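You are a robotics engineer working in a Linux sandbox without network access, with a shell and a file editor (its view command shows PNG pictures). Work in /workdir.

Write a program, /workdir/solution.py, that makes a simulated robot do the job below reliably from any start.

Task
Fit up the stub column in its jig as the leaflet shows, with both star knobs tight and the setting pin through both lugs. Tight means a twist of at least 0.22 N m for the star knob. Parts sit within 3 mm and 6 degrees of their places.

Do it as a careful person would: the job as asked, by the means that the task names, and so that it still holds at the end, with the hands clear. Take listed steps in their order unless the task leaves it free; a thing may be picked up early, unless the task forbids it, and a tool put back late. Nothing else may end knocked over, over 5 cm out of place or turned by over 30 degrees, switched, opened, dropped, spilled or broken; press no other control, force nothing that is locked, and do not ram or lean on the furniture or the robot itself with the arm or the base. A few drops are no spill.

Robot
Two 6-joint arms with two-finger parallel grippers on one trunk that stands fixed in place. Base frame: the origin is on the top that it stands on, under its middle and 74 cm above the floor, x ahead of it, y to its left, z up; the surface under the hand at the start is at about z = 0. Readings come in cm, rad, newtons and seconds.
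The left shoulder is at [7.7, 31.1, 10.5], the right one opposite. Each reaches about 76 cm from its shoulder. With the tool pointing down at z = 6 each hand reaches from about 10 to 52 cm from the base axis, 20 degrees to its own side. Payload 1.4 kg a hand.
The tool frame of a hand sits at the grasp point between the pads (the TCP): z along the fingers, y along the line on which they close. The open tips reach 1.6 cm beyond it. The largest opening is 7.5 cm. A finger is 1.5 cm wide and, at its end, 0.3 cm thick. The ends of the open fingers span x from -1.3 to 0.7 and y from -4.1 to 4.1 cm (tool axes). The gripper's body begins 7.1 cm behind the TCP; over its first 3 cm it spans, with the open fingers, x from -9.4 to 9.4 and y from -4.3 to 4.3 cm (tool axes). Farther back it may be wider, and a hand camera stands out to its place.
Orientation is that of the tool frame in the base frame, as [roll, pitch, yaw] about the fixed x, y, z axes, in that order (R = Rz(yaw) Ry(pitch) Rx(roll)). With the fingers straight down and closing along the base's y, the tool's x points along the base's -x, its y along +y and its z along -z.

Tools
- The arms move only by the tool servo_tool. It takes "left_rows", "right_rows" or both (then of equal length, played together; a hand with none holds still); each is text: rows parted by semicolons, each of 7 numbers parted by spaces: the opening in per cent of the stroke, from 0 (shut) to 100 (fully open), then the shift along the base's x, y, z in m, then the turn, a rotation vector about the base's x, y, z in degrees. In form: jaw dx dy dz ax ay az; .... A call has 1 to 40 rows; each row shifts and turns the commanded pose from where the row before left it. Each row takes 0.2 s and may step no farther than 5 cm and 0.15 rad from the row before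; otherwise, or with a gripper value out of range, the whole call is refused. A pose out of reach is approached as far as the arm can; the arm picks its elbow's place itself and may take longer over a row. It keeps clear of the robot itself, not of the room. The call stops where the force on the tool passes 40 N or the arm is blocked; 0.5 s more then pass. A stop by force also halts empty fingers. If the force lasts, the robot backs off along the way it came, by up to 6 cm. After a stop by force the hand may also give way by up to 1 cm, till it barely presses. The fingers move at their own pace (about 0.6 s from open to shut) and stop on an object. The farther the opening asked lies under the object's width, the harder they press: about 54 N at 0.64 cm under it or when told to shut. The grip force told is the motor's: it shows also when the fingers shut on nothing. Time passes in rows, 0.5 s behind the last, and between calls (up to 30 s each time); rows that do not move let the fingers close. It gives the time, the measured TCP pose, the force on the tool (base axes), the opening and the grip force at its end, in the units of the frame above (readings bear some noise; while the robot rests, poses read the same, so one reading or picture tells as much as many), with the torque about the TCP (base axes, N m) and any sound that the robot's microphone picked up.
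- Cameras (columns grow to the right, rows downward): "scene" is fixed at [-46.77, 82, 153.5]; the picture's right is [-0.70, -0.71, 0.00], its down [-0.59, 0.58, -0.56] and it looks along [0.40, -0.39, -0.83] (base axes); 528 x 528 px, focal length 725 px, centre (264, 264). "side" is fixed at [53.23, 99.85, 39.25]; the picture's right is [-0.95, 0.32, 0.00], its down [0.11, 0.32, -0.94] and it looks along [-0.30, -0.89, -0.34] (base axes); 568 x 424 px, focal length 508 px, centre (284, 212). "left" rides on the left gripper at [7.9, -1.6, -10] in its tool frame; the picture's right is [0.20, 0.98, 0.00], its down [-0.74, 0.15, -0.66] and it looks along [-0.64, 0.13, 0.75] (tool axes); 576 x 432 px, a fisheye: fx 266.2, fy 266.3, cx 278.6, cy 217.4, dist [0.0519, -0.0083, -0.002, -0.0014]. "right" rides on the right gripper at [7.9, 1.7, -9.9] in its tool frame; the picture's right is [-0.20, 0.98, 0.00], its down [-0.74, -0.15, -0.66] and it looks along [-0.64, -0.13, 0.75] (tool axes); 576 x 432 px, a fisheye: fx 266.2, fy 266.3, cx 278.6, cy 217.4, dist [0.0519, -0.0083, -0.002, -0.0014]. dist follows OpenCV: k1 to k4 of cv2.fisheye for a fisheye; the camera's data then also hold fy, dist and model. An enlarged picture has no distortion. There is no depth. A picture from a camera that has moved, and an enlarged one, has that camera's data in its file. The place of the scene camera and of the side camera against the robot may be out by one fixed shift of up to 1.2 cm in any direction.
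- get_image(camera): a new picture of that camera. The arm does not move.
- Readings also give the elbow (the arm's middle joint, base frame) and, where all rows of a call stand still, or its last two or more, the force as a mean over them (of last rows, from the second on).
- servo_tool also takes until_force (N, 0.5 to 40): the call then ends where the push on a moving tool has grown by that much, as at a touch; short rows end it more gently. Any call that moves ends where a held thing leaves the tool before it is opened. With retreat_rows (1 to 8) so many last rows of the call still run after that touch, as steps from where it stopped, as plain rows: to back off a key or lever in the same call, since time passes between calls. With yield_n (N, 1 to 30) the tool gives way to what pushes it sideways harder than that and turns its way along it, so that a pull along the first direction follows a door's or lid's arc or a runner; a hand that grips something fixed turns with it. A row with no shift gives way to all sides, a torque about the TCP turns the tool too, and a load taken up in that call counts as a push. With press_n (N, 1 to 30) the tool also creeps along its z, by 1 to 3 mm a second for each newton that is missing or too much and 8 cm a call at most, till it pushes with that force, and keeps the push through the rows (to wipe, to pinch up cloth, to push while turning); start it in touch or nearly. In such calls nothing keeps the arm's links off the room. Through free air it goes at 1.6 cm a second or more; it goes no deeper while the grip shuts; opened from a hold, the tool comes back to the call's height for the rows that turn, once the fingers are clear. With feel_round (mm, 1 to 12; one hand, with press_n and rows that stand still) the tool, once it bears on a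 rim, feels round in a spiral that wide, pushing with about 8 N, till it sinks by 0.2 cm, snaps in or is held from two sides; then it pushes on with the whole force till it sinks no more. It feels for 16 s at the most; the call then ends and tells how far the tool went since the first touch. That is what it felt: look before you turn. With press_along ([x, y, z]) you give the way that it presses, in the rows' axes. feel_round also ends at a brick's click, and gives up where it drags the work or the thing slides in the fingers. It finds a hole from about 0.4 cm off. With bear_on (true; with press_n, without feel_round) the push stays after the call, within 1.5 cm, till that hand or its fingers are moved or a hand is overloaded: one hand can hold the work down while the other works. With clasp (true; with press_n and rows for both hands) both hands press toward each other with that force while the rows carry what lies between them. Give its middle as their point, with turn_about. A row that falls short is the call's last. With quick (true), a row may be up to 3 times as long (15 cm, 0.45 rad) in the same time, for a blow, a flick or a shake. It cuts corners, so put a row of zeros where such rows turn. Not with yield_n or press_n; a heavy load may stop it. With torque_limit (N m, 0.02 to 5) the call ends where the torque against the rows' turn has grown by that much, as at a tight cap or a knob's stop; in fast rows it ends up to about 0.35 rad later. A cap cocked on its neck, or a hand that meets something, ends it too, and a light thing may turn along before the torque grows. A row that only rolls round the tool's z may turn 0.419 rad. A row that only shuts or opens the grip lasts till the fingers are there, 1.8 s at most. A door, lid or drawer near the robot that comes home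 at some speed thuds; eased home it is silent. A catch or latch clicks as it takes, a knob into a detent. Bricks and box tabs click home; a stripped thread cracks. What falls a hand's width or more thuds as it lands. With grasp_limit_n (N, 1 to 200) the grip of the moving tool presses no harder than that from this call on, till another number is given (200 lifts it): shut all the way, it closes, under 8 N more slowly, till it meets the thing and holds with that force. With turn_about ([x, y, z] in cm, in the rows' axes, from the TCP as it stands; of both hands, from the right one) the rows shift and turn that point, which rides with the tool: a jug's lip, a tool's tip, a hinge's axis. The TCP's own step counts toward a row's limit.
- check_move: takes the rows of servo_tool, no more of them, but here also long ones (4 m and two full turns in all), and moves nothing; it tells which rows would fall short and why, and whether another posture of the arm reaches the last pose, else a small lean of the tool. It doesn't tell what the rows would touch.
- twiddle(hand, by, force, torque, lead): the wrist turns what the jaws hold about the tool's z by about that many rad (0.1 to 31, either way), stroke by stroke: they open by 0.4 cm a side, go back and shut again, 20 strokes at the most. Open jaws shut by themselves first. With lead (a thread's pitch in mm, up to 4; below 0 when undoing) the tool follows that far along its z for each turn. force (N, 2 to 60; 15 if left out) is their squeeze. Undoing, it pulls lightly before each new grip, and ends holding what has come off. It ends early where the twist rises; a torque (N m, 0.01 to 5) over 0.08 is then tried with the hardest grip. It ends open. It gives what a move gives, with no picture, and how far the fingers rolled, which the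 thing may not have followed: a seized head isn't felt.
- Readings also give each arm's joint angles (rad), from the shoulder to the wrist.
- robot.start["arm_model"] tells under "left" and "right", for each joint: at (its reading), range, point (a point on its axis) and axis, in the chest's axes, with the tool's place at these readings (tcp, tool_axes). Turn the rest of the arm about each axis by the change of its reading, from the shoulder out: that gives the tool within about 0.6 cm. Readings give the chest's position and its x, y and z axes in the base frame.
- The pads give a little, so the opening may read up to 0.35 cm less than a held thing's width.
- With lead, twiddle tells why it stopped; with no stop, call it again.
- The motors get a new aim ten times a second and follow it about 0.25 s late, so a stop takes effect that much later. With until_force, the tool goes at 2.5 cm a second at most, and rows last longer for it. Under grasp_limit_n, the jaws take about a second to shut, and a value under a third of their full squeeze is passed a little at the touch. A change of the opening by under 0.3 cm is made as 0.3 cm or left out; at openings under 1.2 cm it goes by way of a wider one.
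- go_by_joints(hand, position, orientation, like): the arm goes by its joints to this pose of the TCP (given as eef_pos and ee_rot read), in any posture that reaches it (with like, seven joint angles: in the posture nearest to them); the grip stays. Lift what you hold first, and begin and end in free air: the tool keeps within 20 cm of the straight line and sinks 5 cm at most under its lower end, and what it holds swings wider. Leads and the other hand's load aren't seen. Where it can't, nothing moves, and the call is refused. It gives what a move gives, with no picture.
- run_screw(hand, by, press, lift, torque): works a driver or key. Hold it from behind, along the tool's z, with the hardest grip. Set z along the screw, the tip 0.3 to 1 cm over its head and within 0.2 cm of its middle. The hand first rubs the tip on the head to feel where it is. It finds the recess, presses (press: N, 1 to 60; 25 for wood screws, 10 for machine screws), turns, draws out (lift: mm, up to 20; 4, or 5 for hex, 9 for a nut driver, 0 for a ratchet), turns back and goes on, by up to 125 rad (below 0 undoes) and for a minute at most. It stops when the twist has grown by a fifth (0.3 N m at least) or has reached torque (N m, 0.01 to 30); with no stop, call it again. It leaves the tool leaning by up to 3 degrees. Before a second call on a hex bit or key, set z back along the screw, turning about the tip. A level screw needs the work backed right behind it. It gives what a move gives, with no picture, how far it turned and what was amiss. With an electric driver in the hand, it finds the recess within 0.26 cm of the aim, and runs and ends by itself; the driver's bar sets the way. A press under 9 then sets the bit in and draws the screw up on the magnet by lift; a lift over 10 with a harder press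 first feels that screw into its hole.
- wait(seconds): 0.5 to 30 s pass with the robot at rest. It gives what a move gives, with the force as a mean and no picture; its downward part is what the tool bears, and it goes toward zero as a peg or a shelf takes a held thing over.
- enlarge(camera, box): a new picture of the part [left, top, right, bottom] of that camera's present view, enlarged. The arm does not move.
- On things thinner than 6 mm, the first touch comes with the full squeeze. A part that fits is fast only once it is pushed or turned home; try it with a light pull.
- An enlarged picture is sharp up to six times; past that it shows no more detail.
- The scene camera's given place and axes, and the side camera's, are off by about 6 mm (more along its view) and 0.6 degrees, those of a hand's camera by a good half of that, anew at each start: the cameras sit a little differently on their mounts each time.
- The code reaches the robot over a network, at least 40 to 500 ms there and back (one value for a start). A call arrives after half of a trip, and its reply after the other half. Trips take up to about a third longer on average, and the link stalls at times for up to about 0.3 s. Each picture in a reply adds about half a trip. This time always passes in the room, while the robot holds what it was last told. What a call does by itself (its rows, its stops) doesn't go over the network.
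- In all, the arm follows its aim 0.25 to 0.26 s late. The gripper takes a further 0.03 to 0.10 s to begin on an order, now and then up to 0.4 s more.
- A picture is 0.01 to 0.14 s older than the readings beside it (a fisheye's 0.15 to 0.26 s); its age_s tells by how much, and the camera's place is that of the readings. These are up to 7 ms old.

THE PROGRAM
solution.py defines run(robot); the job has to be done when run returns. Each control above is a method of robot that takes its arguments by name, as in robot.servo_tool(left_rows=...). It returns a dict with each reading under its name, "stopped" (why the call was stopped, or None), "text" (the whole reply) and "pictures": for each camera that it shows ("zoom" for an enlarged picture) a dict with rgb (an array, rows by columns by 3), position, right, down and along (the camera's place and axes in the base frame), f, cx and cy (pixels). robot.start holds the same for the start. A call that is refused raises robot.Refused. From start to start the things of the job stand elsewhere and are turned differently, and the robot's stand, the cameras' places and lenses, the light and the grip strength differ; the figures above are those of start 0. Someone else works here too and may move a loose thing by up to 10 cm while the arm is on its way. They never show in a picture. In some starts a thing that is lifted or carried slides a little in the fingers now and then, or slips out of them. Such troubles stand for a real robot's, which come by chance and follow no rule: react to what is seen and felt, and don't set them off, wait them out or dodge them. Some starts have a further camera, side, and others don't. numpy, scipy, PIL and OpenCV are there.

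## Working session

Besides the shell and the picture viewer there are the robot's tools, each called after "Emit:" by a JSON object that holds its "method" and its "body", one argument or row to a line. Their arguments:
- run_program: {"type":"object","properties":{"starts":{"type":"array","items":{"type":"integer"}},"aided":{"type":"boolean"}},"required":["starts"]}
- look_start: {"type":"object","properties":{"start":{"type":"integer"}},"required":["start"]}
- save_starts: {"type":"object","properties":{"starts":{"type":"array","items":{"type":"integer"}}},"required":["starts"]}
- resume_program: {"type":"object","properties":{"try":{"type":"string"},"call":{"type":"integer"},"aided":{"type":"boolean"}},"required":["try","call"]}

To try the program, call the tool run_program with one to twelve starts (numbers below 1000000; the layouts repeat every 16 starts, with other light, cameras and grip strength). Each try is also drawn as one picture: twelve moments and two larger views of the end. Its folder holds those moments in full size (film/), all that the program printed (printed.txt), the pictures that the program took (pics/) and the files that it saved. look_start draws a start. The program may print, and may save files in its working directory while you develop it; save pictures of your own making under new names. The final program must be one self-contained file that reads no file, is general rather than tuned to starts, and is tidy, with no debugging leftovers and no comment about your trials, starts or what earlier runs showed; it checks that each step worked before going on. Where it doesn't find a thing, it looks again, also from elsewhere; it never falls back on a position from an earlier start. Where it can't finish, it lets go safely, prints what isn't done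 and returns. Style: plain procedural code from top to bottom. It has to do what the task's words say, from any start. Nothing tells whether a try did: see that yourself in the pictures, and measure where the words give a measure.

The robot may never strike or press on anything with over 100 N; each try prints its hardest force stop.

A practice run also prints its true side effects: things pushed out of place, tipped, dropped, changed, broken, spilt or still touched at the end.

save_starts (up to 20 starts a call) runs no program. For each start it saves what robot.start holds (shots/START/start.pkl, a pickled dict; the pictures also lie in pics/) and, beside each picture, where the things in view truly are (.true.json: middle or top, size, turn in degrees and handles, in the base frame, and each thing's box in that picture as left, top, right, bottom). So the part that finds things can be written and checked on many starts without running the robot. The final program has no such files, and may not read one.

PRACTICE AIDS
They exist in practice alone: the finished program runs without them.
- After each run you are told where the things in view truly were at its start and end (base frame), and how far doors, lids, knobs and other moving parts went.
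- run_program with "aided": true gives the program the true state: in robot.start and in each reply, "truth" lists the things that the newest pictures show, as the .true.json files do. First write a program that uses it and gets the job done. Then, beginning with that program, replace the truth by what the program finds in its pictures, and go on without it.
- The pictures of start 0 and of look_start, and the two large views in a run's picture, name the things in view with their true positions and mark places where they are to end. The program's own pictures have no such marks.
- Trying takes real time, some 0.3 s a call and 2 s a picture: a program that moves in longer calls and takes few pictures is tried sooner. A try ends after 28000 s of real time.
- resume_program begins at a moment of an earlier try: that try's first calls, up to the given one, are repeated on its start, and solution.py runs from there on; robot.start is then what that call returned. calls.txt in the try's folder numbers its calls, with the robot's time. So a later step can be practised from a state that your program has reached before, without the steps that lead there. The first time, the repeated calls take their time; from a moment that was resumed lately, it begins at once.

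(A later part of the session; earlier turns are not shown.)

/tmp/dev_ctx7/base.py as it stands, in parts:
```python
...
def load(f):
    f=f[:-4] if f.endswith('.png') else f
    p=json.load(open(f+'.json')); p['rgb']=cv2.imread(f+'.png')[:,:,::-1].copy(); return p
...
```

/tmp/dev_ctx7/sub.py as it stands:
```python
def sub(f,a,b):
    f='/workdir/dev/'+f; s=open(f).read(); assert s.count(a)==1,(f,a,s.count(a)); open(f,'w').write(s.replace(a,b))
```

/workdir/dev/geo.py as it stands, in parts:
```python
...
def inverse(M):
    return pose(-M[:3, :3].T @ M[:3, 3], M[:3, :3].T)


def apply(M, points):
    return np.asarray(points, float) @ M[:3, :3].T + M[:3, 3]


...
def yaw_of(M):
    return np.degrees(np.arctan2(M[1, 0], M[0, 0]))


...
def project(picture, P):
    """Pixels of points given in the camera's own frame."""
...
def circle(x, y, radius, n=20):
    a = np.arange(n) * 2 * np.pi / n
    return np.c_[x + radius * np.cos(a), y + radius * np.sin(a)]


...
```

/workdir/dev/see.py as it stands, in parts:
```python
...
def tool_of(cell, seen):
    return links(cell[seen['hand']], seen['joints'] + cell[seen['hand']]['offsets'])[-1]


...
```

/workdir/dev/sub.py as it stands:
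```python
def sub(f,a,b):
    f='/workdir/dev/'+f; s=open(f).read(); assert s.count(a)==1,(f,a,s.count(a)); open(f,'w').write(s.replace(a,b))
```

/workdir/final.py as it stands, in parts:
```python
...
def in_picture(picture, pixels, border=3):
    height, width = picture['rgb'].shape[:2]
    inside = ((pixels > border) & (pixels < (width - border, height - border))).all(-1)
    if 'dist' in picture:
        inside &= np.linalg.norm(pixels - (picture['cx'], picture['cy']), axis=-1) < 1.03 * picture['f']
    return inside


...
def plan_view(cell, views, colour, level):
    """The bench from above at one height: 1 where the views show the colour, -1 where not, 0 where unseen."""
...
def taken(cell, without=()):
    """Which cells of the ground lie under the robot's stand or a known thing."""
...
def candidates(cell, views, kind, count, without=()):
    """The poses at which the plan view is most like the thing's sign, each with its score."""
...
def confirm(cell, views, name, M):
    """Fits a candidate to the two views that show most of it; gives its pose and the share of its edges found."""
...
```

Emit:
{"method": "run_program", "body": {
  "starts": [231,235,236,237,225,230,228,234]
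}}

```text
start 231: the program ran to its end; ended at 2527 s after 1627 calls; force stops 0; side effects: none; picture: runs/038_start231/film.png
truly, at the start (base frame, cm): sole plate middle [33.1, 31.1, 2.3], turned -70.0 degrees; slotted head plate middle [45.3, 35.5, 2.3], turned -70.0 degrees; square post middle [51.0, 49.8, 5.3], turned -132.0 degrees; stiffener gusset middle [19.3, -18.9, 4.7], turned -165.0 degrees; stiffener gusset middle [20.6, -23.7, 4.7], turned -165.0 degrees; stiffener gusset middle [21.9, -28.5, 4.7], turned -165.0 degrees; stiffener gusset middle [23.2, -33.4, 4.7], turned -165.0 degrees; fork lug middle [27.5, -16.7, 3.9], turned -165.0 degrees; fork lug middle [28.8, -21.5, 3.9], turned -165.0 degrees; setting pin middle [30.9, -29.2, 3.4], turned -75.0 degrees; clamp strap middle [21.2, 50.4, 0.5], turned -145.0 degrees; clamp strap middle [14.4, 35.0, 0.5], turned -77.0 degrees; star knob middle [43.8, 8.0, 1.2], turned 17.0 degrees; star knob middle [15.2, -5.4, 1.2], turned -131.0 degrees; plate rest middle [38.0, 32.9, 1.0], turned -70.0 degrees; gusset holder middle [25.3, -25.0, 1.6], turned -75.0 degrees
truly, at the end (base frame, cm): sole plate middle [32.0, 5.0, 2.3], turned -90.0 degrees; slotted head plate middle [32.0, 5.0, 12.3], turned -91.0 degrees; square post middle [32.0, 4.9, 7.3], turned 90.0 degrees; stiffener gusset middle [36.4, 5.0, 5.3], turned 1.0 degrees; stiffener gusset middle [27.5, 5.0, 5.3], turned 179.0 degrees; stiffener gusset middle [32.0, 0.5, 5.3], turned -90.0 degrees; stiffener gusset middle [32.0, 9.4, 5.3], turned 90.0 degrees; fork lug middle [30.4, 5.0, 14.5], turned -91.0 degrees; fork lug middle [33.6, 4.9, 14.5], turned -91.0 degrees; setting pin middle [31.9, 4.9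, 15.1], turned -92.0 degrees; clamp strap middle [27.4, -4.1, 3.1], turned 91.0 degrees; clamp strap middle [36.5, 14.0, 3.1], turned -90.0 degrees; star knob middle [27.5, -4.0, 4.8], turned -27.0 degrees; star knob middle [36.5, 14.0, 4.8], turned -88.0 degrees; plate rest middle [39.8, 32.8, 1.0], turned -70.0 degrees; stub column leaflet middle [59.4, -5.4, 13.3], turned -85.0 degrees

start 235: the program ran to its end; ended at 1332 s after 749 calls; force stops 0; side effects: none; picture: runs/038_start235/film.png
truly, at the start (base frame, cm): sole plate middle [30.9, 50.3, 2.3], turned -88.0 degrees; slotted head plate middle [43.9, 50.7, 2.3], turned -88.0 degrees; square post middle [57.5, 59.2, 5.3], turned 50.0 degrees; stiffener gusset middle [13.8, -2.1, 4.7], turned -144.0 degrees; stiffener gusset middle [16.8, -6.1, 4.7], turned -144.0 degrees; stiffener gusset middle [19.7, -10.2, 4.7], turned -144.0 degrees; stiffener gusset middle [22.7, -14.2, 4.7], turned -144.0 degrees; fork lug middle [20.7, 2.9, 3.9], turned -144.0 degrees; fork lug middle [23.6, -1.2, 3.9], turned -144.0 degrees; setting pin middle [28.3, -7.6, 3.4], turned -54.0 degrees; clamp strap middle [9.3, 58.4, 0.5], turned 9.0 degrees; clamp strap middle [12.2, 49.7, 0.5], turned 79.0 degrees; star knob middle [48.3, 19.5, 1.2], turned -158.0 degrees; star knob middle [40.1, -9.2, 1.2], turned 56.0 degrees; plate rest middle [36.1, 50.4, 1.0], turned -88.0 degrees; stub column leaflet middle [63.7, 21.8, 13.3], turned -88.0 degrees
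truly, at the end (base frame, cm): sole plate middle [32.0, 25.0, 2.3], turned 180.0 degrees; slotted head plate middle [43.9, 50.7, 2.3], turned -88.0 degrees; square post middle [32.0, 25.0, 7.3], turned -90.0 degrees; stiffener gusset middle [13.8, -2.1, 4.7], turned -144.0 degrees; stiffener gusset middle [16.8, -6.1, 4.7], turned -144.0 degrees; stiffener gusset middle [19.7, -10.2, 4.7], turned -144.0 degrees; stiffener gusset middle [22.7, -14.2, 4.7], turned -144.0 degrees; fork lug middle [20.7, 2.9, 3.9], turned -144.0 degrees; fork lug middle [23.6, -1.2, 3.9], turned -144.0 degrees; setting pin middle [28.3, -7.6, 3.4], turned -54.0 degrees; clamp strap middle [27.6, 16.1, 3.1], turned -90.0 degrees; clamp strap middle [36.5, 34.1, 3.1], turned 90.0 degrees; star knob middle [27.5, 16.0, 4.8], turned -147.0 degrees; star knob middle [36.5, 34.0, 4.8], turned 38.0 degrees; plate rest middle [36.1, 50.4, 1.0], turned -88.0 degrees; stub column leaflet middle [63.7, 21.8, 13.3], turned -88.0 degrees
FAIL Trouble('no hand can take the gusset 1 as it lies')

start 236: the program ran to its end; ended at 2806 s after 1695 calls; force stops 0; side effects: none; picture: runs/038_start236/film.png
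truly, at the start (base frame, cm): sole plate middle [31.5, 20.2, 2.3], turned -85.0 degrees; slotted head plate middle [44.5, 21.5, 2.3], turned -85.0 degrees; square post middle [38.4, 43.7, 5.3], turned -4.0 degrees; stiffener gusset middle [24.9, -23.9, 4.7], turned -180.0 degrees; stiffener gusset middle [24.9, -28.9, 4.7], turned -180.0 degrees; stiffener gusset middle [24.9, -33.9, 4.7], turned -180.0 degrees; stiffener gusset middle [25.0, -38.9, 4.7], turned -180.0 degrees; fork lug middle [33.4, -23.9, 3.9], turned -180.0 degrees; fork lug middle [33.4, -28.9, 3.9], turned -180.0 degrees; setting pin middle [33.4, -36.9, 3.4], turned -90.0 degrees; clamp strap middle [15.5, 18.7, 0.5], turned 129.0 degrees; clamp strap middle [23.0, 45.9, 0.5], turned 76.0 degrees; star knob middle [14.9, -3.4, 1.2], turned -141.0 degrees; star knob middle [42.0, -52.0, 1.2], turned 39.0 degrees; plate rest middle [36.7, 20.7, 1.0], turned -85.0 degrees; gusset holder middle [29.1, -31.4, 1.6], turned -90.0 degrees
truly, at the end (base frame, cm): sole plate middle [32.0, -5.0, 2.3], turned -90.0 degrees; slotted head plate middle [31.9, -5.0, 12.3], turned -90.0 degrees; square post middle [32.0, -5.0, 7.3], turned -90.0 degrees; stiffener gusset middle [36.5, -4.9, 5.3], turned 0.0 degrees; stiffener gusset middle [27.5, -5.0, 5.3], turned -180.0 degrees; stiffener gusset middle [32.0, -9.5, 5.3], turned -90.0 degrees; stiffener gusset middle [32.0, -0.5, 5.3], turned 91.0 degrees; fork lug middle [30.3, -5.0, 14.5], turned -90.0 degrees; fork lug middle [33.5, -5.0, 14.5], turned -90.0 degrees; setting pin middle [32.1, -5.0, 15.1], turned -90.0 degrees; clamp strap middle [36.5, 4.0, 3.1], turned 90.0 degrees; clamp strap middle [27.4, -13.9, 3.1], turned -90.0 degrees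; star knob middle [36.5, 4.0, 4.8], turned -26.0 degrees; star knob middle [27.5, -14.0, 4.8], turned 102.0 degrees; gusset holder middle [29.1, -31.4, 1.6], turned -90.0 degrees; stub column leaflet middle [53.0, -14.0, 13.3], turned -96.0 degrees

start 237: the program ran to its end; ended at 3039 s after 1905 calls; force stops 0; side effects: none; picture: runs/038_start237/film.png
truly, at the start (base frame, cm): sole plate middle [51.1, 45.4, 2.3], turned -129.0 degrees; slotted head plate middle [61.2, 37.2, 2.3], turned -129.0 degrees; square post middle [82.3, 39.7, 5.3], turned 68.0 degrees; stiffener gusset middle [26.7, 2.9, 4.7], turned 144.0 degrees; stiffener gusset middle [23.7, -1.2, 4.7], turned 144.0 degrees; stiffener gusset middle [20.7, -5.2, 4.7], turned 144.0 degrees; stiffener gusset middle [17.8, -9.2, 4.7], turned 144.0 degrees; fork lug middle [33.5, -2.1, 3.9], turned 144.0 degrees; fork lug middle [30.5, -6.2, 3.9], turned 144.0 degrees; setting pin middle [25.8, -12.6, 3.4], turned -126.0 degrees; clamp strap middle [68.8, 52.5, 0.5], turned 57.0 degrees; clamp strap middle [46.6, 58.2, 0.5], turned 51.0 degrees; star knob middle [34.0, -25.9, 1.2], turned 91.0 degrees; star knob middle [50.1, 1.4, 1.2], turned 117.0 degrees; plate rest middle [55.2, 42.1, 1.0], turned -129.0 degrees; gusset holder middle [25.6, -5.7, 1.6], turned -126.0 degrees
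truly, at the end (base frame, cm): sole plate middle [40.3, 16.2, 2.3], turned 135.0 degrees; slotted head plate middle [40.3, 16.3, 12.3], turned -135.0 degrees; square post middle [40.3, 16.2, 7.3], turned 45.0 degrees; stiffener gusset middle [43.5, 19.4, 5.3], turned 45.0 degrees; stiffener gusset middle [37.2, 13.1, 5.3], turned -135.0 degrees; stiffener gusset middle [37.2, 19.4, 5.3], turned 135.0 degrees; stiffener gusset middle [43.5, 13.1, 5.3], turned -45.0 degrees; fork lug middle [41.5, 15.2, 14.5], turned -135.0 degrees; fork lug middle [39.2, 17.5, 14.5], turned -135.0 degrees; setting pin middle [40.3, 16.4, 15.1], turned -134.0 degrees; clamp strap middle [49.8, 19.4, 3.1], turned 45.0 degrees; clamp strap middle [30.7, 13.0, 3.1], turned 45.0 degrees; star knob middle [49.9, 19.4, 4.8], turned -123.0 degrees; star knob middle [30.8, 13.1, 4.8], turned 172.0 degrees; gusset holder middle [25.6, -5.7, 1.6], turned -126.0 degrees; stub column leaflet middle [69.3, -0.8, 13.3], turned -138.0 degrees

start 225: the program ran to its end; ended at 3102 s after 1895 calls; force stops 3, the hardest at 40 N; side effects: none; picture: runs/038_start225/film.png
truly, at the start (base frame, cm): sole plate middle [29.9, 23.7, 2.3], turned -89.0 degrees; slotted head plate middle [42.9, 23.9, 2.3], turned -89.0 degrees; square post middle [58.9, 42.2, 5.3], turned -131.0 degrees; stiffener gusset middle [24.6, -22.3, 4.7], turned -170.0 degrees; stiffener gusset middle [25.5, -27.3, 4.7], turned -170.0 degrees; stiffener gusset middle [26.4, -32.2, 4.7], turned -170.0 degrees; stiffener gusset middle [27.3, -37.1, 4.7], turned -170.0 degrees; fork lug middle [32.9, -20.8, 3.9], turned -170.0 degrees; fork lug middle [33.8, -25.7, 3.9], turned -170.0 degrees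; setting pin middle [35.2, -33.6, 3.4], turned -80.0 degrees; clamp strap middle [15.5, 8.7, 0.5], turned -14.0 degrees; clamp strap middle [18.1, 36.0, 0.5], turned -118.0 degrees; star knob middle [51.6, -37.0, 1.2], turned 91.0 degrees; star knob middle [49.5, -26.9, 1.2], turned 109.0 degrees; plate rest middle [35.2, 23.8, 1.0], turned -89.0 degrees; gusset holder middle [30.0, -29.0, 1.6], turned -80.0 degrees
truly, at the end (base frame, cm): sole plate middle [32.0, 0.0, 2.3], turned -90.0 degrees; slotted head plate middle [32.0, 0.0, 12.3], turned -90.0 degrees; square post middle [32.0, 0.0, 7.3], turned 90.0 degrees; stiffener gusset middle [32.0, -4.5, 5.3], turned -90.0 degrees; stiffener gusset middle [27.5, 0.0, 5.3], turned 180.0 degrees; stiffener gusset middle [32.0, 4.5, 5.3], turned 90.0 degrees; stiffener gusset middle [36.4, 0.0, 5.3], turned 0.0 degrees; fork lug middle [30.4, -0.1, 14.5], turned -90.0 degrees; fork lug middle [33.6, 0.0, 14.5], turned -90.0 degrees; setting pin middle [32.0, 0.0, 15.1], turned -89.0 degrees; clamp strap middle [36.4, 9.0, 3.1], turned -90.0 degrees; clamp strap middle [27.5, -9.1, 3.1], turned -90.0 degrees; star knob middle [27.5, -9.0, 4.8], turned -149.0 degrees; star knob middle [36.5, 9.0, 4.8], turned -29.0 degrees; gusset holder middle [30.0, -29.0, 1.6], turned -80.0 degrees; plate rest middle [35.2, 23.8, 1.0], turned -89.0 degrees

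start 230: the program ran to its end; ended at 1538 s after 811 calls; force stops 0; side effects: none; picture: runs/038_start230/film.png
truly, at the start (base frame, cm): sole plate middle [33.7, 30.1, 2.3], turned -88.0 degrees; slotted head plate middle [46.7, 30.4, 2.3], turned -88.0 degrees; square post middle [44.0, 47.7, 5.3], turned -53.0 degrees; stiffener gusset middle [16.3, -20.2, 4.7], turned -158.0 degrees; stiffener gusset middle [18.3, -24.8, 4.7], turned -158.0 degrees; stiffener gusset middle [20.2, -29.4, 4.7], turned -158.0 degrees; stiffener gusset middle [22.1, -34.0, 4.7], turned -158.0 degrees; fork lug middle [24.2, -16.9, 3.9], turned -158.0 degrees; fork lug middle [26.1, -21.6, 3.9], turned -158.0 degrees; setting pin middle [29.1, -29.0, 3.4], turned -68.0 degrees; clamp strap middle [12.6, 15.3, 0.5], turned -102.0 degrees; clamp strap middle [35.6, 56.0, 0.5], turned 86.0 degrees; star knob middle [45.7, -15.2, 1.2], turned -12.0 degrees; star knob middle [47.2, 3.5, 1.2], turned 120.0 degrees; plate rest middle [38.9, 30.2, 1.0], turned -88.0 degrees; gusset holder middle [23.1, -25.5, 1.6], turned -68.0 degrees
truly, at the end (base frame, cm): sole plate middle [32.0, 5.0, 2.3], turned -90.0 degrees; slotted head plate middle [46.7, 30.4, 2.3], turned -88.0 degrees; square post middle [44.3, 62.3, 2.5], turned 29.0 degrees; stiffener gusset middle [16.3, -20.2, 4.7], turned -158.0 degrees; stiffener gusset middle [18.3, -24.8, 4.7], turned -158.0 degrees; stiffener gusset middle [20.2, -29.4, 4.7], turned -158.0 degrees; stiffener gusset middle [22.1, -34.0, 4.7], turned -158.0 degrees; fork lug middle [24.2, -16.9, 3.9], turned -158.0 degrees; fork lug middle [26.1, -21.6, 3.9], turned -158.0 degrees; setting pin middle [29.1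, -29.0, 3.4], turned -68.0 degrees; clamp strap middle [36.5, 14.1, 3.1], turned -90.0 degrees; clamp strap middle [27.5, -4.0, 3.1], turned -90.0 degrees; star knob middle [27.5, -4.0, 4.8], turned 30.0 degrees; star knob middle [36.5, 14.0, 4.8], turned 141.0 degrees; plate rest middle [38.9, 30.2, 1.0], turned -88.0 degrees
FAIL Trouble('the post was not found')

start 228: the program ran to its end; ended at 260 s after 112 calls; force stops 0; side effects: none; picture: runs/038_start228/film.png
truly, at the start (base frame, cm): sole plate middle [24.7, 29.1, 2.3], turned -85.0 degrees; slotted head plate middle [37.6, 30.1, 2.3], turned -85.0 degrees; square post middle [29.1, 43.9, 5.3], turned -44.0 degrees; stiffener gusset middle [29.5, -18.4, 4.7], turned -172.0 degrees; stiffener gusset middle [30.3, -23.3, 4.7], turned -172.0 degrees; stiffener gusset middle [31.0, -28.2, 4.7], turned -172.0 degrees; stiffener gusset middle [31.7, -33.2, 4.7], turned -172.0 degrees; fork lug middle [37.9, -17.1, 3.9], turned -172.0 degrees; fork lug middle [38.6, -22.1, 3.9], turned -172.0 degrees; setting pin middle [39.8, -30.0, 3.4], turned -82.0 degrees; clamp strap middle [50.4, 47.0, 0.5], turned -68.0 degrees; clamp strap middle [12.1, 48.4, 0.5], turned -131.0 degrees; star knob middle [40.8, 3.8, 1.2], turned -150.0 degrees; star knob middle [20.8, -23.2, 1.2], turned 69.0 degrees; gusset holder middle [34.8, -25.2, 1.6], turned -82.0 degrees; plate rest middle [29.9, 29.5, 1.0], turned -85.0 degrees
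truly, at the end (base frame, cm): sole plate middle [24.7, 29.1, 2.3], turned -85.0 degrees; slotted head plate middle [37.6, 30.1, 2.3], turned -85.0 degrees; square post middle [29.1, 43.9, 5.3], turned -44.0 degrees; stiffener gusset middle [29.5, -18.4, 4.7], turned -172.0 degrees; stiffener gusset middle [30.3, -23.3, 4.7], turned -172.0 degrees; stiffener gusset middle [31.0, -28.2, 4.7], turned -172.0 degrees; stiffener gusset middle [31.7, -33.2, 4.7], turned -172.0 degrees; fork lug middle [37.9, -17.1, 3.9], turned -172.0 degrees; fork lug middle [38.6, -22.1, 3.9], turned -172.0 degrees; setting pin middle [39.8, -30.0, 3.4], turned -82.0 degrees; clamp strap middle [50.4, 47.0, 0.5], turned -68.0 degrees; clamp strap middle [12.1, 48.4, 0.5], turned -131.0 degrees; star knob middle [40.8, 3.8, 1.2], turned -150.0 degrees; star knob middle [20.8, -23.2, 1.2], turned 69.0 degrees; plate rest middle [29.9, 29.5, 1.0], turned -85.0 degrees; stub column leaflet middle [58.2, 11.7, 13.3], turned -90.0 degrees
FAIL Trouble('not found: post')

start 234: the program ran to its end; ended at 2495 s after 1638 calls; force stops 0; side effects: none; picture: runs/038_start234/film.png
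truly, at the start (base frame, cm): sole plate middle [24.3, 35.6, 2.3], turned -113.0 degrees; slotted head plate middle [36.3, 30.6, 2.3], turned -113.0 degrees; square post middle [48.4, 29.5, 5.3], turned 12.0 degrees; stiffener gusset middle [27.9, -18.6, 4.7], turned -150.0 degrees; stiffener gusset middle [30.5, -23.0, 4.7], turned -150.0 degrees; stiffener gusset middle [33.0, -27.3, 4.7], turned -150.0 degrees; stiffener gusset middle [35.5, -31.6, 4.7], turned -150.0 degrees; fork lug middle [35.2, -14.4, 3.9], turned -150.0 degrees; fork lug middle [37.8, -18.7, 3.9], turned -150.0 degrees; setting pin middle [41.8, -25.6, 3.4], turned -60.0 degrees; clamp strap middle [28.5, 54.2, 0.5], turned -100.0 degrees; clamp strap middle [42.1, 58.8, 0.5], turned -51.0 degrees; star knob middle [9.7, 4.2, 1.2], turned 174.0 degrees; star knob middle [16.9, -26.1, 1.2], turned 119.0 degrees; gusset holder middle [35.3, -23.0, 1.6], turned -60.0 degrees; plate rest middle [29.1, 33.6, 1.0], turned -113.0 degrees
truly, at the end (base frame, cm): sole plate middle [32.0, 5.0, 2.3], turned 90.0 degrees; slotted head plate middle [32.0, 5.1, 12.3], turned 90.0 degrees; square post middle [32.0, 5.1, 7.3], turned -90.0 degrees; stiffener gusset middle [32.0, 0.6, 5.3], turned -90.0 degrees; stiffener gusset middle [32.0, 9.5, 5.3], turned 90.0 degrees; stiffener gusset middle [27.5, 5.0, 5.3], turned 180.0 degrees; stiffener gusset middle [36.4, 5.0, 5.3], turned 0.0 degrees; fork lug middle [33.6, 5.2, 14.5], turned -90.0 degrees; fork lug middle [30.4, 5.2, 14.5], turned -90.0 degrees; setting pin middle [32.1, 5.2, 15.1], turned -90.0 degrees; clamp strap middle [27.5, -4.1, 3.1], turned 90.0 degrees; clamp strap middle [36.5, 14.1, 3.1], turned 90.0 degrees; star knob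 middle [36.5, 14.0, 4.8], turned -151.0 degrees; star knob middle [27.5, -4.0, 4.8], turned 39.0 degrees; plate rest middle [29.1, 33.6, 1.0], turned -113.0 degrees; gusset holder middle [35.3, -23.0, 1.6], turned -60.0 degrees
```

```bash
cd /workdir; cat dev/D dev/G; tail -30 runs/038_start228/log.txt | cut -c1-220
```

```text
#!/bin/bash
# D run: drop log
grep "^DROP\|^SPOTS\|^RECOG\|^TROUBLE\|^PICK\|^DONE\|^MEET\|^GIVEUP\|^STOP\|^REFUSED\|^SLID\|^DRAG" -A0 /workdir/runs/$1/log.txt | grep -v "^--" | tail -${2:-200} | cut -c1-${3:-130}
#!/bin/bash
# G run [n]: brief log
grep -v "moved\|^look\|  miss\|  shut\|lined\|jig view\|^mount\|checkpoint\|^  File\|^    \|^$" /workdir/runs/$1/log.txt | tail -${2:-200} | cut -c1-${3:-130}
jig view left 0.78 398.0
jig view left 0.77 317.0
jig view right 0.79 319.0
jig view right 0.78 317.0
jig view right 0.76 349.0
jig view right 0.71 292.0
jig view right 0.81 199.0
offsets [-0.06 -0.2   0.96  3.02 -0.77 -0.44 -0.01  0.02  0.02 -0.06  0.31 -0.77  1.76 -0.06  3.17  0.01 -0.02 -0.12] rms 0.69 jig [26.99  5.1 ] -0.08
locate rest [(0.44, array([30.03, 29.58])), (0.23, array([24.35, 34.52])), (0.24, array([19.51, 28.87]))]
locate holder [(0.4, array([ 34.85, -25.18]))]
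locate leaflet [(0.72, array([48.39, 11.87])), (0.46, array([49.04, 10.16])), (0.48, array([48.89, 13.06]))]
locate post []
locate strap 1 [(0.69, array([12.03, 48.68])), (0.47, array([50.37, 47.12]))]
locate strap 2 [(0.47, array([50.37, 47.12]))]
locate knob 1 [(0.7, array([40.82,  3.87])), (0.71, array([ 20.7 , -23.18]))]
locate knob 2 [(0.7, array([40.82,  3.87]))]
locate post []
locate post []
locate post []
locate post []
locate post []
Traceback (most recent call last):
  File "solution.py", line 9, in run
    survey(cell)
    ~~~~~~^^^^^^
  File "/workdir/dev/find.py", line 214, in survey
    raise Trouble('not found: ' + ', '.join(missing))
arm.Trouble: not found: post

== checkpoint fail call 112 time 260.3
```

```bash
cd /workdir; cat dev/find.py
```

```text
from see import *

# ---------------------------------------------------------------- finding things on the bench

CELL = 0.4
GROUND = np.stack(np.meshgrid(np.arange(-4, 100, CELL), np.arange(-75, 95, CELL)), -1)

# What rides on the two trays, in their frames.
LOADS = {'rest': {'sole': shift(0, -5.25, 2), 'head': shift(0, 7.75, 2)},
         'holder': {**{f'gusset {k + 1}': flat(-4.25, 7.5 - 5 * k, 2, 180) for k in range(4)},
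                    **{f'lug {k + 1}': shift(4.25, 7.5 - 5 * k, 2) for k in range(2)}, 'pin': shift(4.25, -5.5, 3.43)}}

# How a thing shows from above: its colour, at which heights, where, and the turn after which it looks the same.
SIGNS = {'jig': ('grey', [2], [oblong(0, 0, 19, 30)], 180),
         'leaflet': ('grey', [0.3], [oblong(1.2, 0, 2, 42)], 150),
         'rest': ('grey', [2.6], [oblong(0, -5.25, 13, 13), oblong(0, 7.75, 9.4, 5.6)], 360),
         'holder': ('brass', [3.45], [oblong(4.25, -5.5, 8.4, 1.2)], 360),
         'post': ('red', [1.5, 5, 8.5], [oblong(0, 0, 5, 5)], 90),
         'strap': ('black', [0.8], [oblong(0, 0, 7, 2.4)], 180),
         'knob': ('red', [2], [circle(0, 0, 1.8)], 7.5)}


def colour_maps(cell, seen):
    """Sorts a picture's pixels by how they differ from the bench's wood; 'clear' leaves out the gripper."""
    if 'colours' not in seen:
        picture, mount = seen['picture'], cell[seen['hand']]['mount']
        height, width = picture['rgb'].shape[:2]
        clear = in_picture(picture, np.stack(np.meshgrid(np.arange(width), np.arange(height)), -1)).astype(np.uint8)
        for triangle in joined([fingers_mesh(seen['opening'], 0.15), PALM])['triangles']:
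            rim = np.linspace(triangle, np.roll(triangle, -1, 0), 6).transpose(1, 0, 2).reshape(-1, 3)
            cv2.fillPoly(clear, [project(picture, apply(inverse(mount), rim)).astype(np.int32)], 0)
        r, g, b = np.log(cv2.GaussianBlur(picture['rgb'].astype(np.float32), (0, 0), 0.8) + 6).transpose(2, 0, 1)
        values = np.stack([r - g, g - b, g], -1)
        likely = (clear > 0) & (values[..., 1] > 0.2) & (values[..., 0] < 0.6) & (values[..., 2] > 4.1)
        red, yellow, light = (values - np.median(values[likely if likely.any() else clear > 0], 0)).transpose(2, 0, 1)
        grey = np.clip((-yellow - red - 0.2) / 0.2, 0, 1)
        maps = {'clear': clear, 'grey': grey, 'black': grey * np.clip((-light - 0.2) / 0.3, 0, 1),
                'wood': (np.abs(red) < 0.15) & (np.abs(yellow) < 0.15), 'red': np.clip((red - 0.25) / 0.2, 0, 1),
                'brass': np.clip((yellow - 0.3) / 0.3, 0, 1) * (red < 0.5)}
        seen['colours'] = {colour: shown.astype(np.float16) for colour, shown in maps.items()}
    return seen['colours']


def plan_view(cell, views, colour, level):
    """The bench from above at one height: 1 where the views show the colour, -1 where not, 0 where unseen."""
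    total, weight = 0, 1e-7
    for seen in views:
        P = apply(inverse(tool_of(cell, seen) @ cell[seen['hand']]['mount']), np.dstack([GROUND, np.full(GROUND.shape[:2], level)]))
        pixels = (project(seen['picture'], P) - 0.5).astype(np.float32)
        shown, clear = (cv2.remap(colour_maps(cell, seen)[key].astype(np.float32), pixels, None, cv2.INTER_LINEAR) for key in (colour, 'clear'))
        trust = clear * (P[..., 2] > 0) / np.linalg.norm(P, axis=2) ** 3
        total, weight = total + trust * (2 * shown - 1), weight + trust
    return (total / weight).astype(np.float32)


def bench_top(cell):
    """Which cells of the ground lie on the bench: the hull of its largest stretch of wood."""
    wood = cv2.morphologyEx((plan_view(cell, cell['views'], 'wood', 0) > 0.3).astype(np.uint8), cv2.MORPH_OPEN, np.ones((7, 7)))
    patches = [c for c in cv2.findContours(wood, cv2.RETR_EXTERNAL, cv2.CHAIN_APPROX_SIMPLE)[0] if cv2.contourArea(c) > 2000]
    if not patches:
        return np.ones_like(wood)
    return cv2.fillConvexPoly(np.zeros_like(wood), cv2.convexHull(np.vstack(patches)), 1)


def taken(cell, without=()):
    """Which cells of the ground lie under the robot's stand or a known thing."""
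    mask = np.zeros(GROUND.shape[:2], np.uint8)
    for frame, half in obstacles(dict(cell, unseen=[]), without=without):
        corners = apply(frame, np.array(list(itertools.product(BOTH, repeat=3))) * (half + 0.3))
        cv2.fillConvexPoly(mask, cv2.convexHull(((corners[:, :2] - GROUND[0, 0]) / CELL).round().astype(np.int32)), 1)
    return mask > 0


def candidates(cell, views, kind, count, without=()):
    """The poses at which the plan view is most like the thing's sign, each with its score."""
    colour, levels, patches, period = SIGNS[kind]
    plan = np.min([plan_view(cell, views, colour, level) for level in levels], 0)
    plan[taken(cell, without)] = -0.5
    half = int(np.abs(np.vstack(patches)).max() * 1.3 / CELL) + 6
    yaws, scores = np.arange(0, period, 3 if half > 40 else 7.5) - period // 2, []
    for yaw in yaws:
        inside = np.zeros((2 * half + 1, 2 * half + 1), np.uint8)
        for patch in patches:
            cv2.fillPoly(inside, [np.round((patch @ turn('z', yaw)[:2, :2].T / CELL + half) * 16).astype(np.int32)], 1, shift=4)
        ring = cv2.dilate(inside, cv2.getStructuringElement(cv2.MORPH_ELLIPSE, (9, 9))) - inside
        if kind == 'leaflet':
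            back, aside = ((np.indices(inside.shape).T - half) @ turn('z', yaw)[:2, :2] * CELL).T.transpose(0, 2, 1)
            ring = ring * (back < 1.5) * np.where(np.abs(aside) > 21, 8, 1)
        scores.append(cv2.filter2D(plan, -1, (inside / inside.sum() - ring / ring.sum()).astype(np.float32) / 2))
    scores, found = np.array(scores) * cv2.erode(cell['bench'], np.ones((9, 9)), borderValue=0), []
    for _ in range(count):
        k, row, column = np.unravel_index(scores.argmax(), scores.shape)
        found.append((flat(*GROUND[row, column], 0, yaws[k]), scores[k, row, column]))
        alike = np.abs(wrap(yaws - yaws[k], period)) < 91
        scores[alike, max(row - 8, 0):row + 9, max(column - 8, 0):column + 9] = -1
    return found


def scene_of(cell, hand, tool, opening, things, unsure):
    """The things, with the hand at a pose about as unsure as given, its fingers and its camera."""
    scene = {name: dict(n, u=np.zeros(6)) for name, n in things.items()}
    scene[hand] = node(None, tool, root=unsure)
    scene['fingers'] = node(hand, np.eye(4), joined([fingers_mesh(opening, 0.05), PALM]), traced=False)
    scene['camera'] = node(hand, cell[hand]['mount'])
    return scene


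def calibrate_joints(cell, jig):
    """Finds the joints' offsets and the jig's pose from all the views that show the jig."""
    sightings = []
    for seen in cell['views']:
        hand = seen['hand']
        if 'on jig' not in seen:
            scene = scene_of(cell, hand, tool_of(cell, seen), seen['opening'], {'jig': node(None, jig, MESH['jig'])}, doubt(1, 1, 0.6, 3, 3, 3))
            seen['on jig'] = None
            if len(outline(scene, seen['picture'], 'camera', 5)['own']) > 130:
                search(scene, hand, seen['picture'], 'camera')
                fit(scene, [(seen['picture'], 'camera')], (6, 4, 3, 2))
                note('jig view', hand, share(scene['jig']), scene['jig']['expected'])
                if share(scene['jig']) > 0.45:
                    spread = 4 * scene[hand]['covariance'] + doubt(0.07, 0.07, 0.07, 0.15, 0.15, 0.15) ** 2
                    seen['on jig'] = inverse(jig) @ placed(scene, hand), np.linalg.inv(np.linalg.cholesky(spread))
        if seen['on jig']:
            sightings.append((hand, seen['joints'], *seen['on jig']))

    def arms(x):
        """The readings are true where a hand starts, so the offsets go with a shift of the arm's foot."""
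        for hand, part in zip(SIDE, x[3:].reshape(2, 9)):
            offsets, q = np.radians(part[:6]), cell[hand]['first joints']
            ends = links(DRAWN[hand], np.array([q, q + offsets]))[-1][:, :3, 3]
            yield hand, dict(cell[hand], offsets=offsets, foot=DRAWN[hand]['foot'] + ends[0] - ends[1] + part[6:])

    def misses(x):
        arm, M = dict(arms(x)), jig @ flat(x[0], x[1], 0, x[2])
        rows = [weight @ to_twist(inverse(M @ tool) @ links(arm[hand], q + arm[hand]['offsets'])[-1]) for hand, q, tool, weight in sightings]
        return np.concatenate(rows + [x / np.r_[5, 5, 5, np.tile([0.35, 0.8, 2, 4, 1.2, 2.5, 0.12, 0.12, 0.2], 2)]])

    x = least_squares(misses, np.zeros(21), loss='soft_l1').x
    cell.update(arms(x))
    note('offsets', x[3:], 'rms', np.sqrt(np.mean(misses(x) ** 2)), 'jig', (jig @ flat(x[0], x[1], 0, x[2]))[:2, 3], yaw_of(jig) + x[2])
    return jig @ flat(x[0], x[1], 0, x[2]), {hand: sum(s[0] == hand for s in sightings) for hand in SIDE}


def group(cell, name, M):
    """The nodes of a thing at a pose, with what it still bears."""
    nodes = {name: node(None, M, MESH[kind_of(name)])}
    return nodes | {part: dict(node(name, at, MESH[kind_of(part)]), home=at) for part, at in LOADS.get(name, {}).items() if part not in cell['things']}


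def confirm(cell, views, name, M):
    """Fits a candidate to the two views that show most of it; gives its pose and the share of its edges found."""
    scenes = []
    for seen in views:
        scene = scene_of(cell, seen['hand'], tool_of(cell, seen), seen['opening'], group(cell, name, M), doubt(0.2, 0.2, 0.2, 0.3, 0.3, 0.3))
        scenes.append((len(outline(scene, seen['picture'], 'camera', 3)['own']), scene, seen['picture']))
    results = [(M, 0.0)]
    for count, scene, picture in sorted(scenes, key=lambda entry: -entry[0])[:2]:
        if count > 15:
            scene[name]['root'] = doubt(0.8, 0.8, yaw={'knob': 20, 'post': 25, 'strap': 6}.get(kind_of(name), 2.5))
            search(scene, name, picture, 'camera', count=500)
            fit(scene, [(picture, 'camera')], (4, 3, 2), 3)
            nodes = [scene[part] for part in group(cell, name, M)]
            results.append((placed(scene, name), sum(n['matched'] for n in nodes) / max(sum(n['expected'] for n in nodes), 15)))
    return max(results, key=lambda result: result[1])


def locate(cell, name, views):
    """Enters a thing among the known ones if the views show it; tells whether they do."""
    found = []
    for M, score in candidates(cell, views, kind_of(name), 3):
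        if score > 0.35:
            M, edges = confirm(cell, views, name, M)
            found += [(score * edges, M)] if edges > 0.4 else []
    note('locate', name, [(round(float(s), 2), M[:2, 3]) for s, M in found])
    if found:
        cell['things'].update(group(cell, name, max(found, key=lambda entry: entry[0])[1]))
    return bool(found)


def survey(cell):
    """Calibrates both arms on the jig and finds every thing on the bench."""
    for hand in SIDE:
        glide(cell, hand, shift(-2, 0, 5) @ tool_now(cell, hand) @ turn('y', -12), 2)
        park(cell, hand)
    for spots in ([(32, 14), (32, -4)], [(40, 30), (40, -25)], [(22, 0), (22, 10)]):
        for hand, spot in zip(SIDE, spots):
            view(cell, (*spot, 0), 36, [hand])
            calibrate_mount(cell, hand)
        cell['bench'] = bench_top(cell)
        jig, score = candidates(cell, cell['views'], 'jig', 1)[0]
        if score > 0.55:
            break
    else:
        raise Trouble('the jig was not found')
    for hand, spots in zip(SIDE, ([(24, 48), (46, 52), (62, 40)], [(24, -14), (46, -22), (34, -42)])):
        for roll, distance in ((1.4, 30), (0.0, 26), (-1.2, 30), (0.0, 38)):
            view(cell, jig[:3, 3] + (0, 4 * SIDE[hand], 2), distance, [hand], roll * SIDE[hand])
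        for spot in spots:
            view(cell, (*spot, 0), 36, [hand])
        calibrate_mount(cell, hand)
    jig, counts = calibrate_joints(cell, jig)
    if min(counts.values()) < 2:
        raise Trouble('the arms could not be calibrated on the jig')
    cell['things'].update(group(cell, 'jig', jig))
    missing = ['rest', 'holder', 'leaflet', 'post', 'strap 1', 'strap 2', 'knob 1', 'knob 2']
    for spots in ([], [(30, 70), (50, 0)], [(12, 50), (12, -8)], [(50, 25), (58, -35)], [(15, 18), (15, -50)], [(60, 65), (35, 5)]):
        for hand, spot in zip(SIDE, spots):
            view(cell, (*spot, 0), 33, [hand])
        cell['bench'] = bench_top(cell)
        missing = [name for name in missing if not locate(cell, name, cell['views'])]
        if not missing:
            cell['unseen'] = []
            return
    raise Trouble('not found: ' + ', '.join(missing))
```

```bash
cd /workdir; cat > /tmp/p228.py <<'E'
import sys,pickle; sys.path.insert(0,'/workdir/dev')
from handle import *
np.set_printoptions(precision=2,suppress=True,linewidth=200)
c=pickle.load(open('/workdir/runs/038_start228/cell_fail.pkl','rb'))
V=c['views']; print(len(V))
for n in ('strap 1','strap 2','knob 1','knob 2'): print(n,c['things'][n]['at'][:2,3])
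for M,s in candidates(c,V,'post',3): print(M[:2,3],yaw_of(M),s,confirm(c,V,'post',M)[1])
ims=[plan_view(c,V,'red',l) for l in (1.5,5,8.5)]+[taken(c)*2.-1]
top=np.hstack([((m[200:400,:200]+1)*127).astype(np.uint8) for m in ims]); top=cv2.cvtColor(cv2.resize(top,None,fx=1.7,fy=1.7),cv2.COLOR_GRAY2BGR)
sh=[]
for s in V:
    P=apply(inverse(tool_of(c,s)@c[s['hand']]['mount']),np.array([[29.1,43.9,5]])); px=project(s['picture'],P)
    if P[0,2]>0 and in_picture(s['picture'],px)[0]:
        im=s['picture']['rgb'][...,::-1].copy(); cv2.circle(im,tuple(px[0].astype(int)),4,(0,255,0)); sh.append((np.linalg.norm(P),cv2.resize(im,(340,255))))
sh=[i for d,i in sorted(sh,key=lambda e:e[0])][:8]
while len(sh)<8: sh.append(sh[0]*0)
cv2.imwrite('/tmp/a.png',np.vstack([top,np.hstack(sh[:4]),np.hstack(sh[4:])]))
E
python /tmp/p228.py
```

```text
25
strap 1 [12.03 48.68]
strap 2 [50.37 47.12]
knob 1 [ 20.7  -23.18]
knob 2 [40.82  3.87]
[28.8 44.2] 29.999999999999996 0.34408656 0.6440574043891663
[ 20.8 -23. ] 7.499999999999999 0.21381034 0.17606273564260358
[40.8  3.8] -22.5 0.19024558 0.24197119849120902
```

View /tmp/a.png

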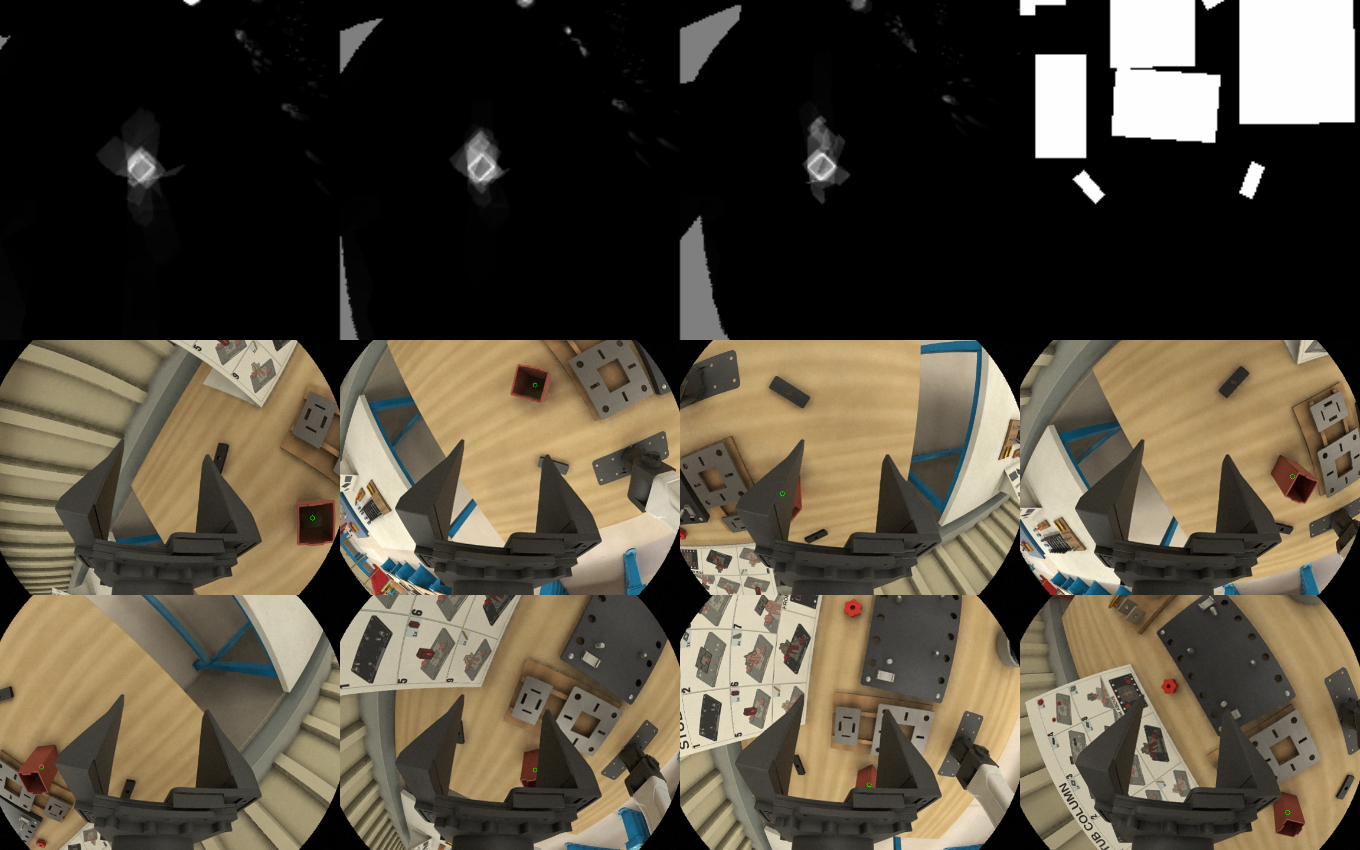

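```bash
cd /workdir; python - <<'E'
import sys; sys.path.insert(0,'dev')
from sub import sub
sub('find.py',"""        if score > 0.35:
            M, edges = confirm(cell, views, name, M)
            found += [(score * edges, M)] if edges > 0.4 else []""","""        if score > 0.22:
            M, edges = confirm(cell, views, name, M)
            found += [(score * edges, M)] if edges > max(0.4, 0.15 / score) else []""")
E
grep -h "^locate" runs/03[68]_*/log.txt | grep -o "^locate [a-z]* [0-9 ]*\[([0-9.]*" | awk '{k=$2; sub(/.*\(/,"",$NF); v=$NF; if(!(k in m)||v<m[k])m[k]=v} END{for(k in m)print k,m[k]}'; n=$(grep -n "PICK post" runs/038_start230/log.txt | head -1 | cut -d: -f1); tail -n +$((n-8)) runs/038_start230/log.txt | grep -v "^  File\|^    [a-z~]" | cut -c1-190 | head -90
```

```text
rest 0.41
strap 0.39
leaflet 0.51
knob 0.43
holder 0.35
post 0.2tail: invalid number of lines: ‘+-8’
```

```bash
cd /workdir; n=$(grep -n "checkpoint knob" runs/038_start230/log.txt | tail -1 | cut -d: -f1); tail -n +$((n-2)) runs/038_start230/log.txt | grep -v "^  File\|^    [a-z~]" | cut -c1-190 | head -70; grep "^locate post" runs/038_*/log.txt runs/036_*/log.txt | cut -c1-120; cat dev/S
```

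```text
  torque 0.51 150.1
  torque 0.59 147.35
== checkpoint knob 1 call 733 time 1390.9
AGAIN post post 0.16 0.16 -48.58 -40.04
look 99 post post=0.16/170 hand [-0.01  0.    0.1   0.43 -0.19 -0.04]
post tabs [0.03 0.16 0.   0.  ]
AGAIN post post 0.15 0.25 -217.47 -133.85
look 100 post post=0.25/916 hand [-0.01 -0.01 -0.05  5.15 -0.77 -0.02]
  spot [ 60.  -63.8   1.2] 0.75
  spot [ 68.  -63.8   1.2] 0.05
RECOGNISE 101 post 0 [ 60.  -63.8   1.2] [0.23, 0.19, 0.19, 0.19] 0.23 267.0 [[ -0.41   0.84  -0.36]
 [ 61.55 -70.81   7.91]]
   swings [0.   0.   0.04]
RECOGNISE 102 post 0 [ 68.  -63.8   1.2] [0.0, 0.0, 0.02, 0.01] 0.0 445.0 [[ -0.49   0.22   0.84]
 [ 72.4  -59.65   1.49]]
  spot [ 54.8 -65.    1.2] 0.31
   swings [ 0.   -0.01 -0.04]
RECOGNISE 103 post 0 [ 54.8 -65.    1.2] [0.1, 0.08, 0.03, 0.05] 0.1 308.0 [[ -0.59  -0.81  -0.04]
 [ 58.2  -64.68   3.83]]
  spot [ 52.8 -63.8   1.2] 0.52
  spot [ 44.8 -63.8   1.2] 0.09
  spot [ 60.  -67.    1.2] 0.06
RECOGNISE 104 post 0 [ 52.8 -63.8   1.2] [0.08, 0.1, 0.11, 0.17] 0.08 294.0 [[  0.66  -0.7    0.28]
 [ 52.83 -63.29   2.55]]
   swings [-0.09 -0.09  0.02]
RECOGNISE 105 post 0 [ 44.8 -63.8   1.2] [0.17, 0.13, 0.15, 0.15] 0.17 409.0 [[  0.15  -0.13   0.98]
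 [ 48.42 -65.93   2.81]]
RECOGNISE 106 post 0 [ 60.  -67.    1.2] [0.31, 0.15, 0.12, 0.11] 0.31 321.0 [[  0.39  -0.38   0.84]
 [ 54.97 -66.85   5.55]]
  spot [ 58.4 -62.6   1.2] 0.18
RECOGNISE 107 post 0 [ 58.4 -62.6   1.2] [0.1, 0.15, 0.15, 0.16] 0.1 228.0 [[  0.62  -0.75   0.25]
 [ 53.95 -62.16   5.81]]
Traceback (most recent call last):
arm.Trouble: the post was not found

== checkpoint fail call 811 time 1537.3
runs/038_start225/log.txt:locate post [(0.36, array([59.35, 42.21])), (0.29, array([59.65, 42.53]))]
runs/038_start228/log.txt:locate post []
runs/038_start228/log.txt:locate post []
runs/038_start228/log.txt:locate post []
runs/038_start228/log.txt:locate post []
runs/038_start228/log.txt:locate post []
runs/038_start228/log.txt:locate post []
runs/038_start230/log.txt:locate post [(0.27, array([44.18, 47.56])), (0.3, array([ 52.71, -66.75]))]
runs/038_start231/log.txt:locate post [(0.24, array([51.12, 49.64]))]
runs/038_start234/log.txt:locate post [(0.37, array([48.54, 29.67]))]
runs/038_start235/log.txt:locate post [(0.35, array([57.5 , 58.92]))]
runs/038_start236/log.txt:locate post []
runs/038_start236/log.txt:locate post []
runs/038_start236/log.txt:locate post []
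runs/038_start236/log.txt:locate post []
runs/038_start236/log.txt:locate post []
runs/038_start236/log.txt:locate post [(0.23, array([38.62, 43.64]))]
runs/038_start237/log.txt:locate post [(0.3, array([82.53, 39.42])), (0.22, array([83.46, 39.86]))]
runs/036_start205/log.txt:locate post []
runs/036_start205/log.txt:locate post []
runs/036_start205/log.txt:locate post []
runs/036_start205/log.txt:locate post [(0.32, array([82.22, 39.54])), (0.26, array([82.74, 40.14]))]
runs/036_start209/log.txt:locate post [(0.36, array([59.13, 42.55]))]
runs/036_start210/log.txt:locate post [(0.37, array([17.35, 61.22]))]
runs/036_start211/log.txt:locate post [(0.41, array([46.73, 73.14]))]
runs/036_start215/log.txt:locate post [(0.23, array([50.99, 49.46]))]
runs/036_start219/log.txt:locate post [(0.36, array([57.41, 59.31]))]
runs/036_start220/log.txt:locate post [(0.2, array([38.55, 43.79]))]
runs/036_start222/log.txt:locate post [(0.36, array([54.83, 53.45]))]
#!/usr/bin/env python
# S run:k run:wk ... (run sticks) -> /tmp/a.png ; tiles 432 px, 4 a row
import sys,glob,cv2,numpy as np
d=sorted(glob.glob('/workdir/runs/*'))[-1]; ims=[]
for k in sys.argv[1:]:
    if ':' in k: r,k=k.split(':'); d=sorted(glob.glob('/workdir/runs/*start'+r) or glob.glob('/workdir/runs/'+r+'*'))[-1]
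    fs=sorted(glob.glob(d+'/snaps/*.jpg')); n=int(k.lstrip('w')); im=cv2.imread(fs[n-1 if n>0 else n])
    im=im[:,:576] if k[0]=='w' else im[:,-576:]
    ims.append(cv2.resize(cv2.dilate(im,np.ones((1,1))),(460,460),interpolation=cv2.INTER_AREA))
while len(ims)>3 and len(ims)%3: ims.append(0*ims[0])
im=np.vstack([np.hstack(ims[i:i+3]) for i in range(0,len(ims),3)])
cv2.imwrite('/tmp/a.png',(255*(im/255.)**0.75).astype(np.uint8))
```

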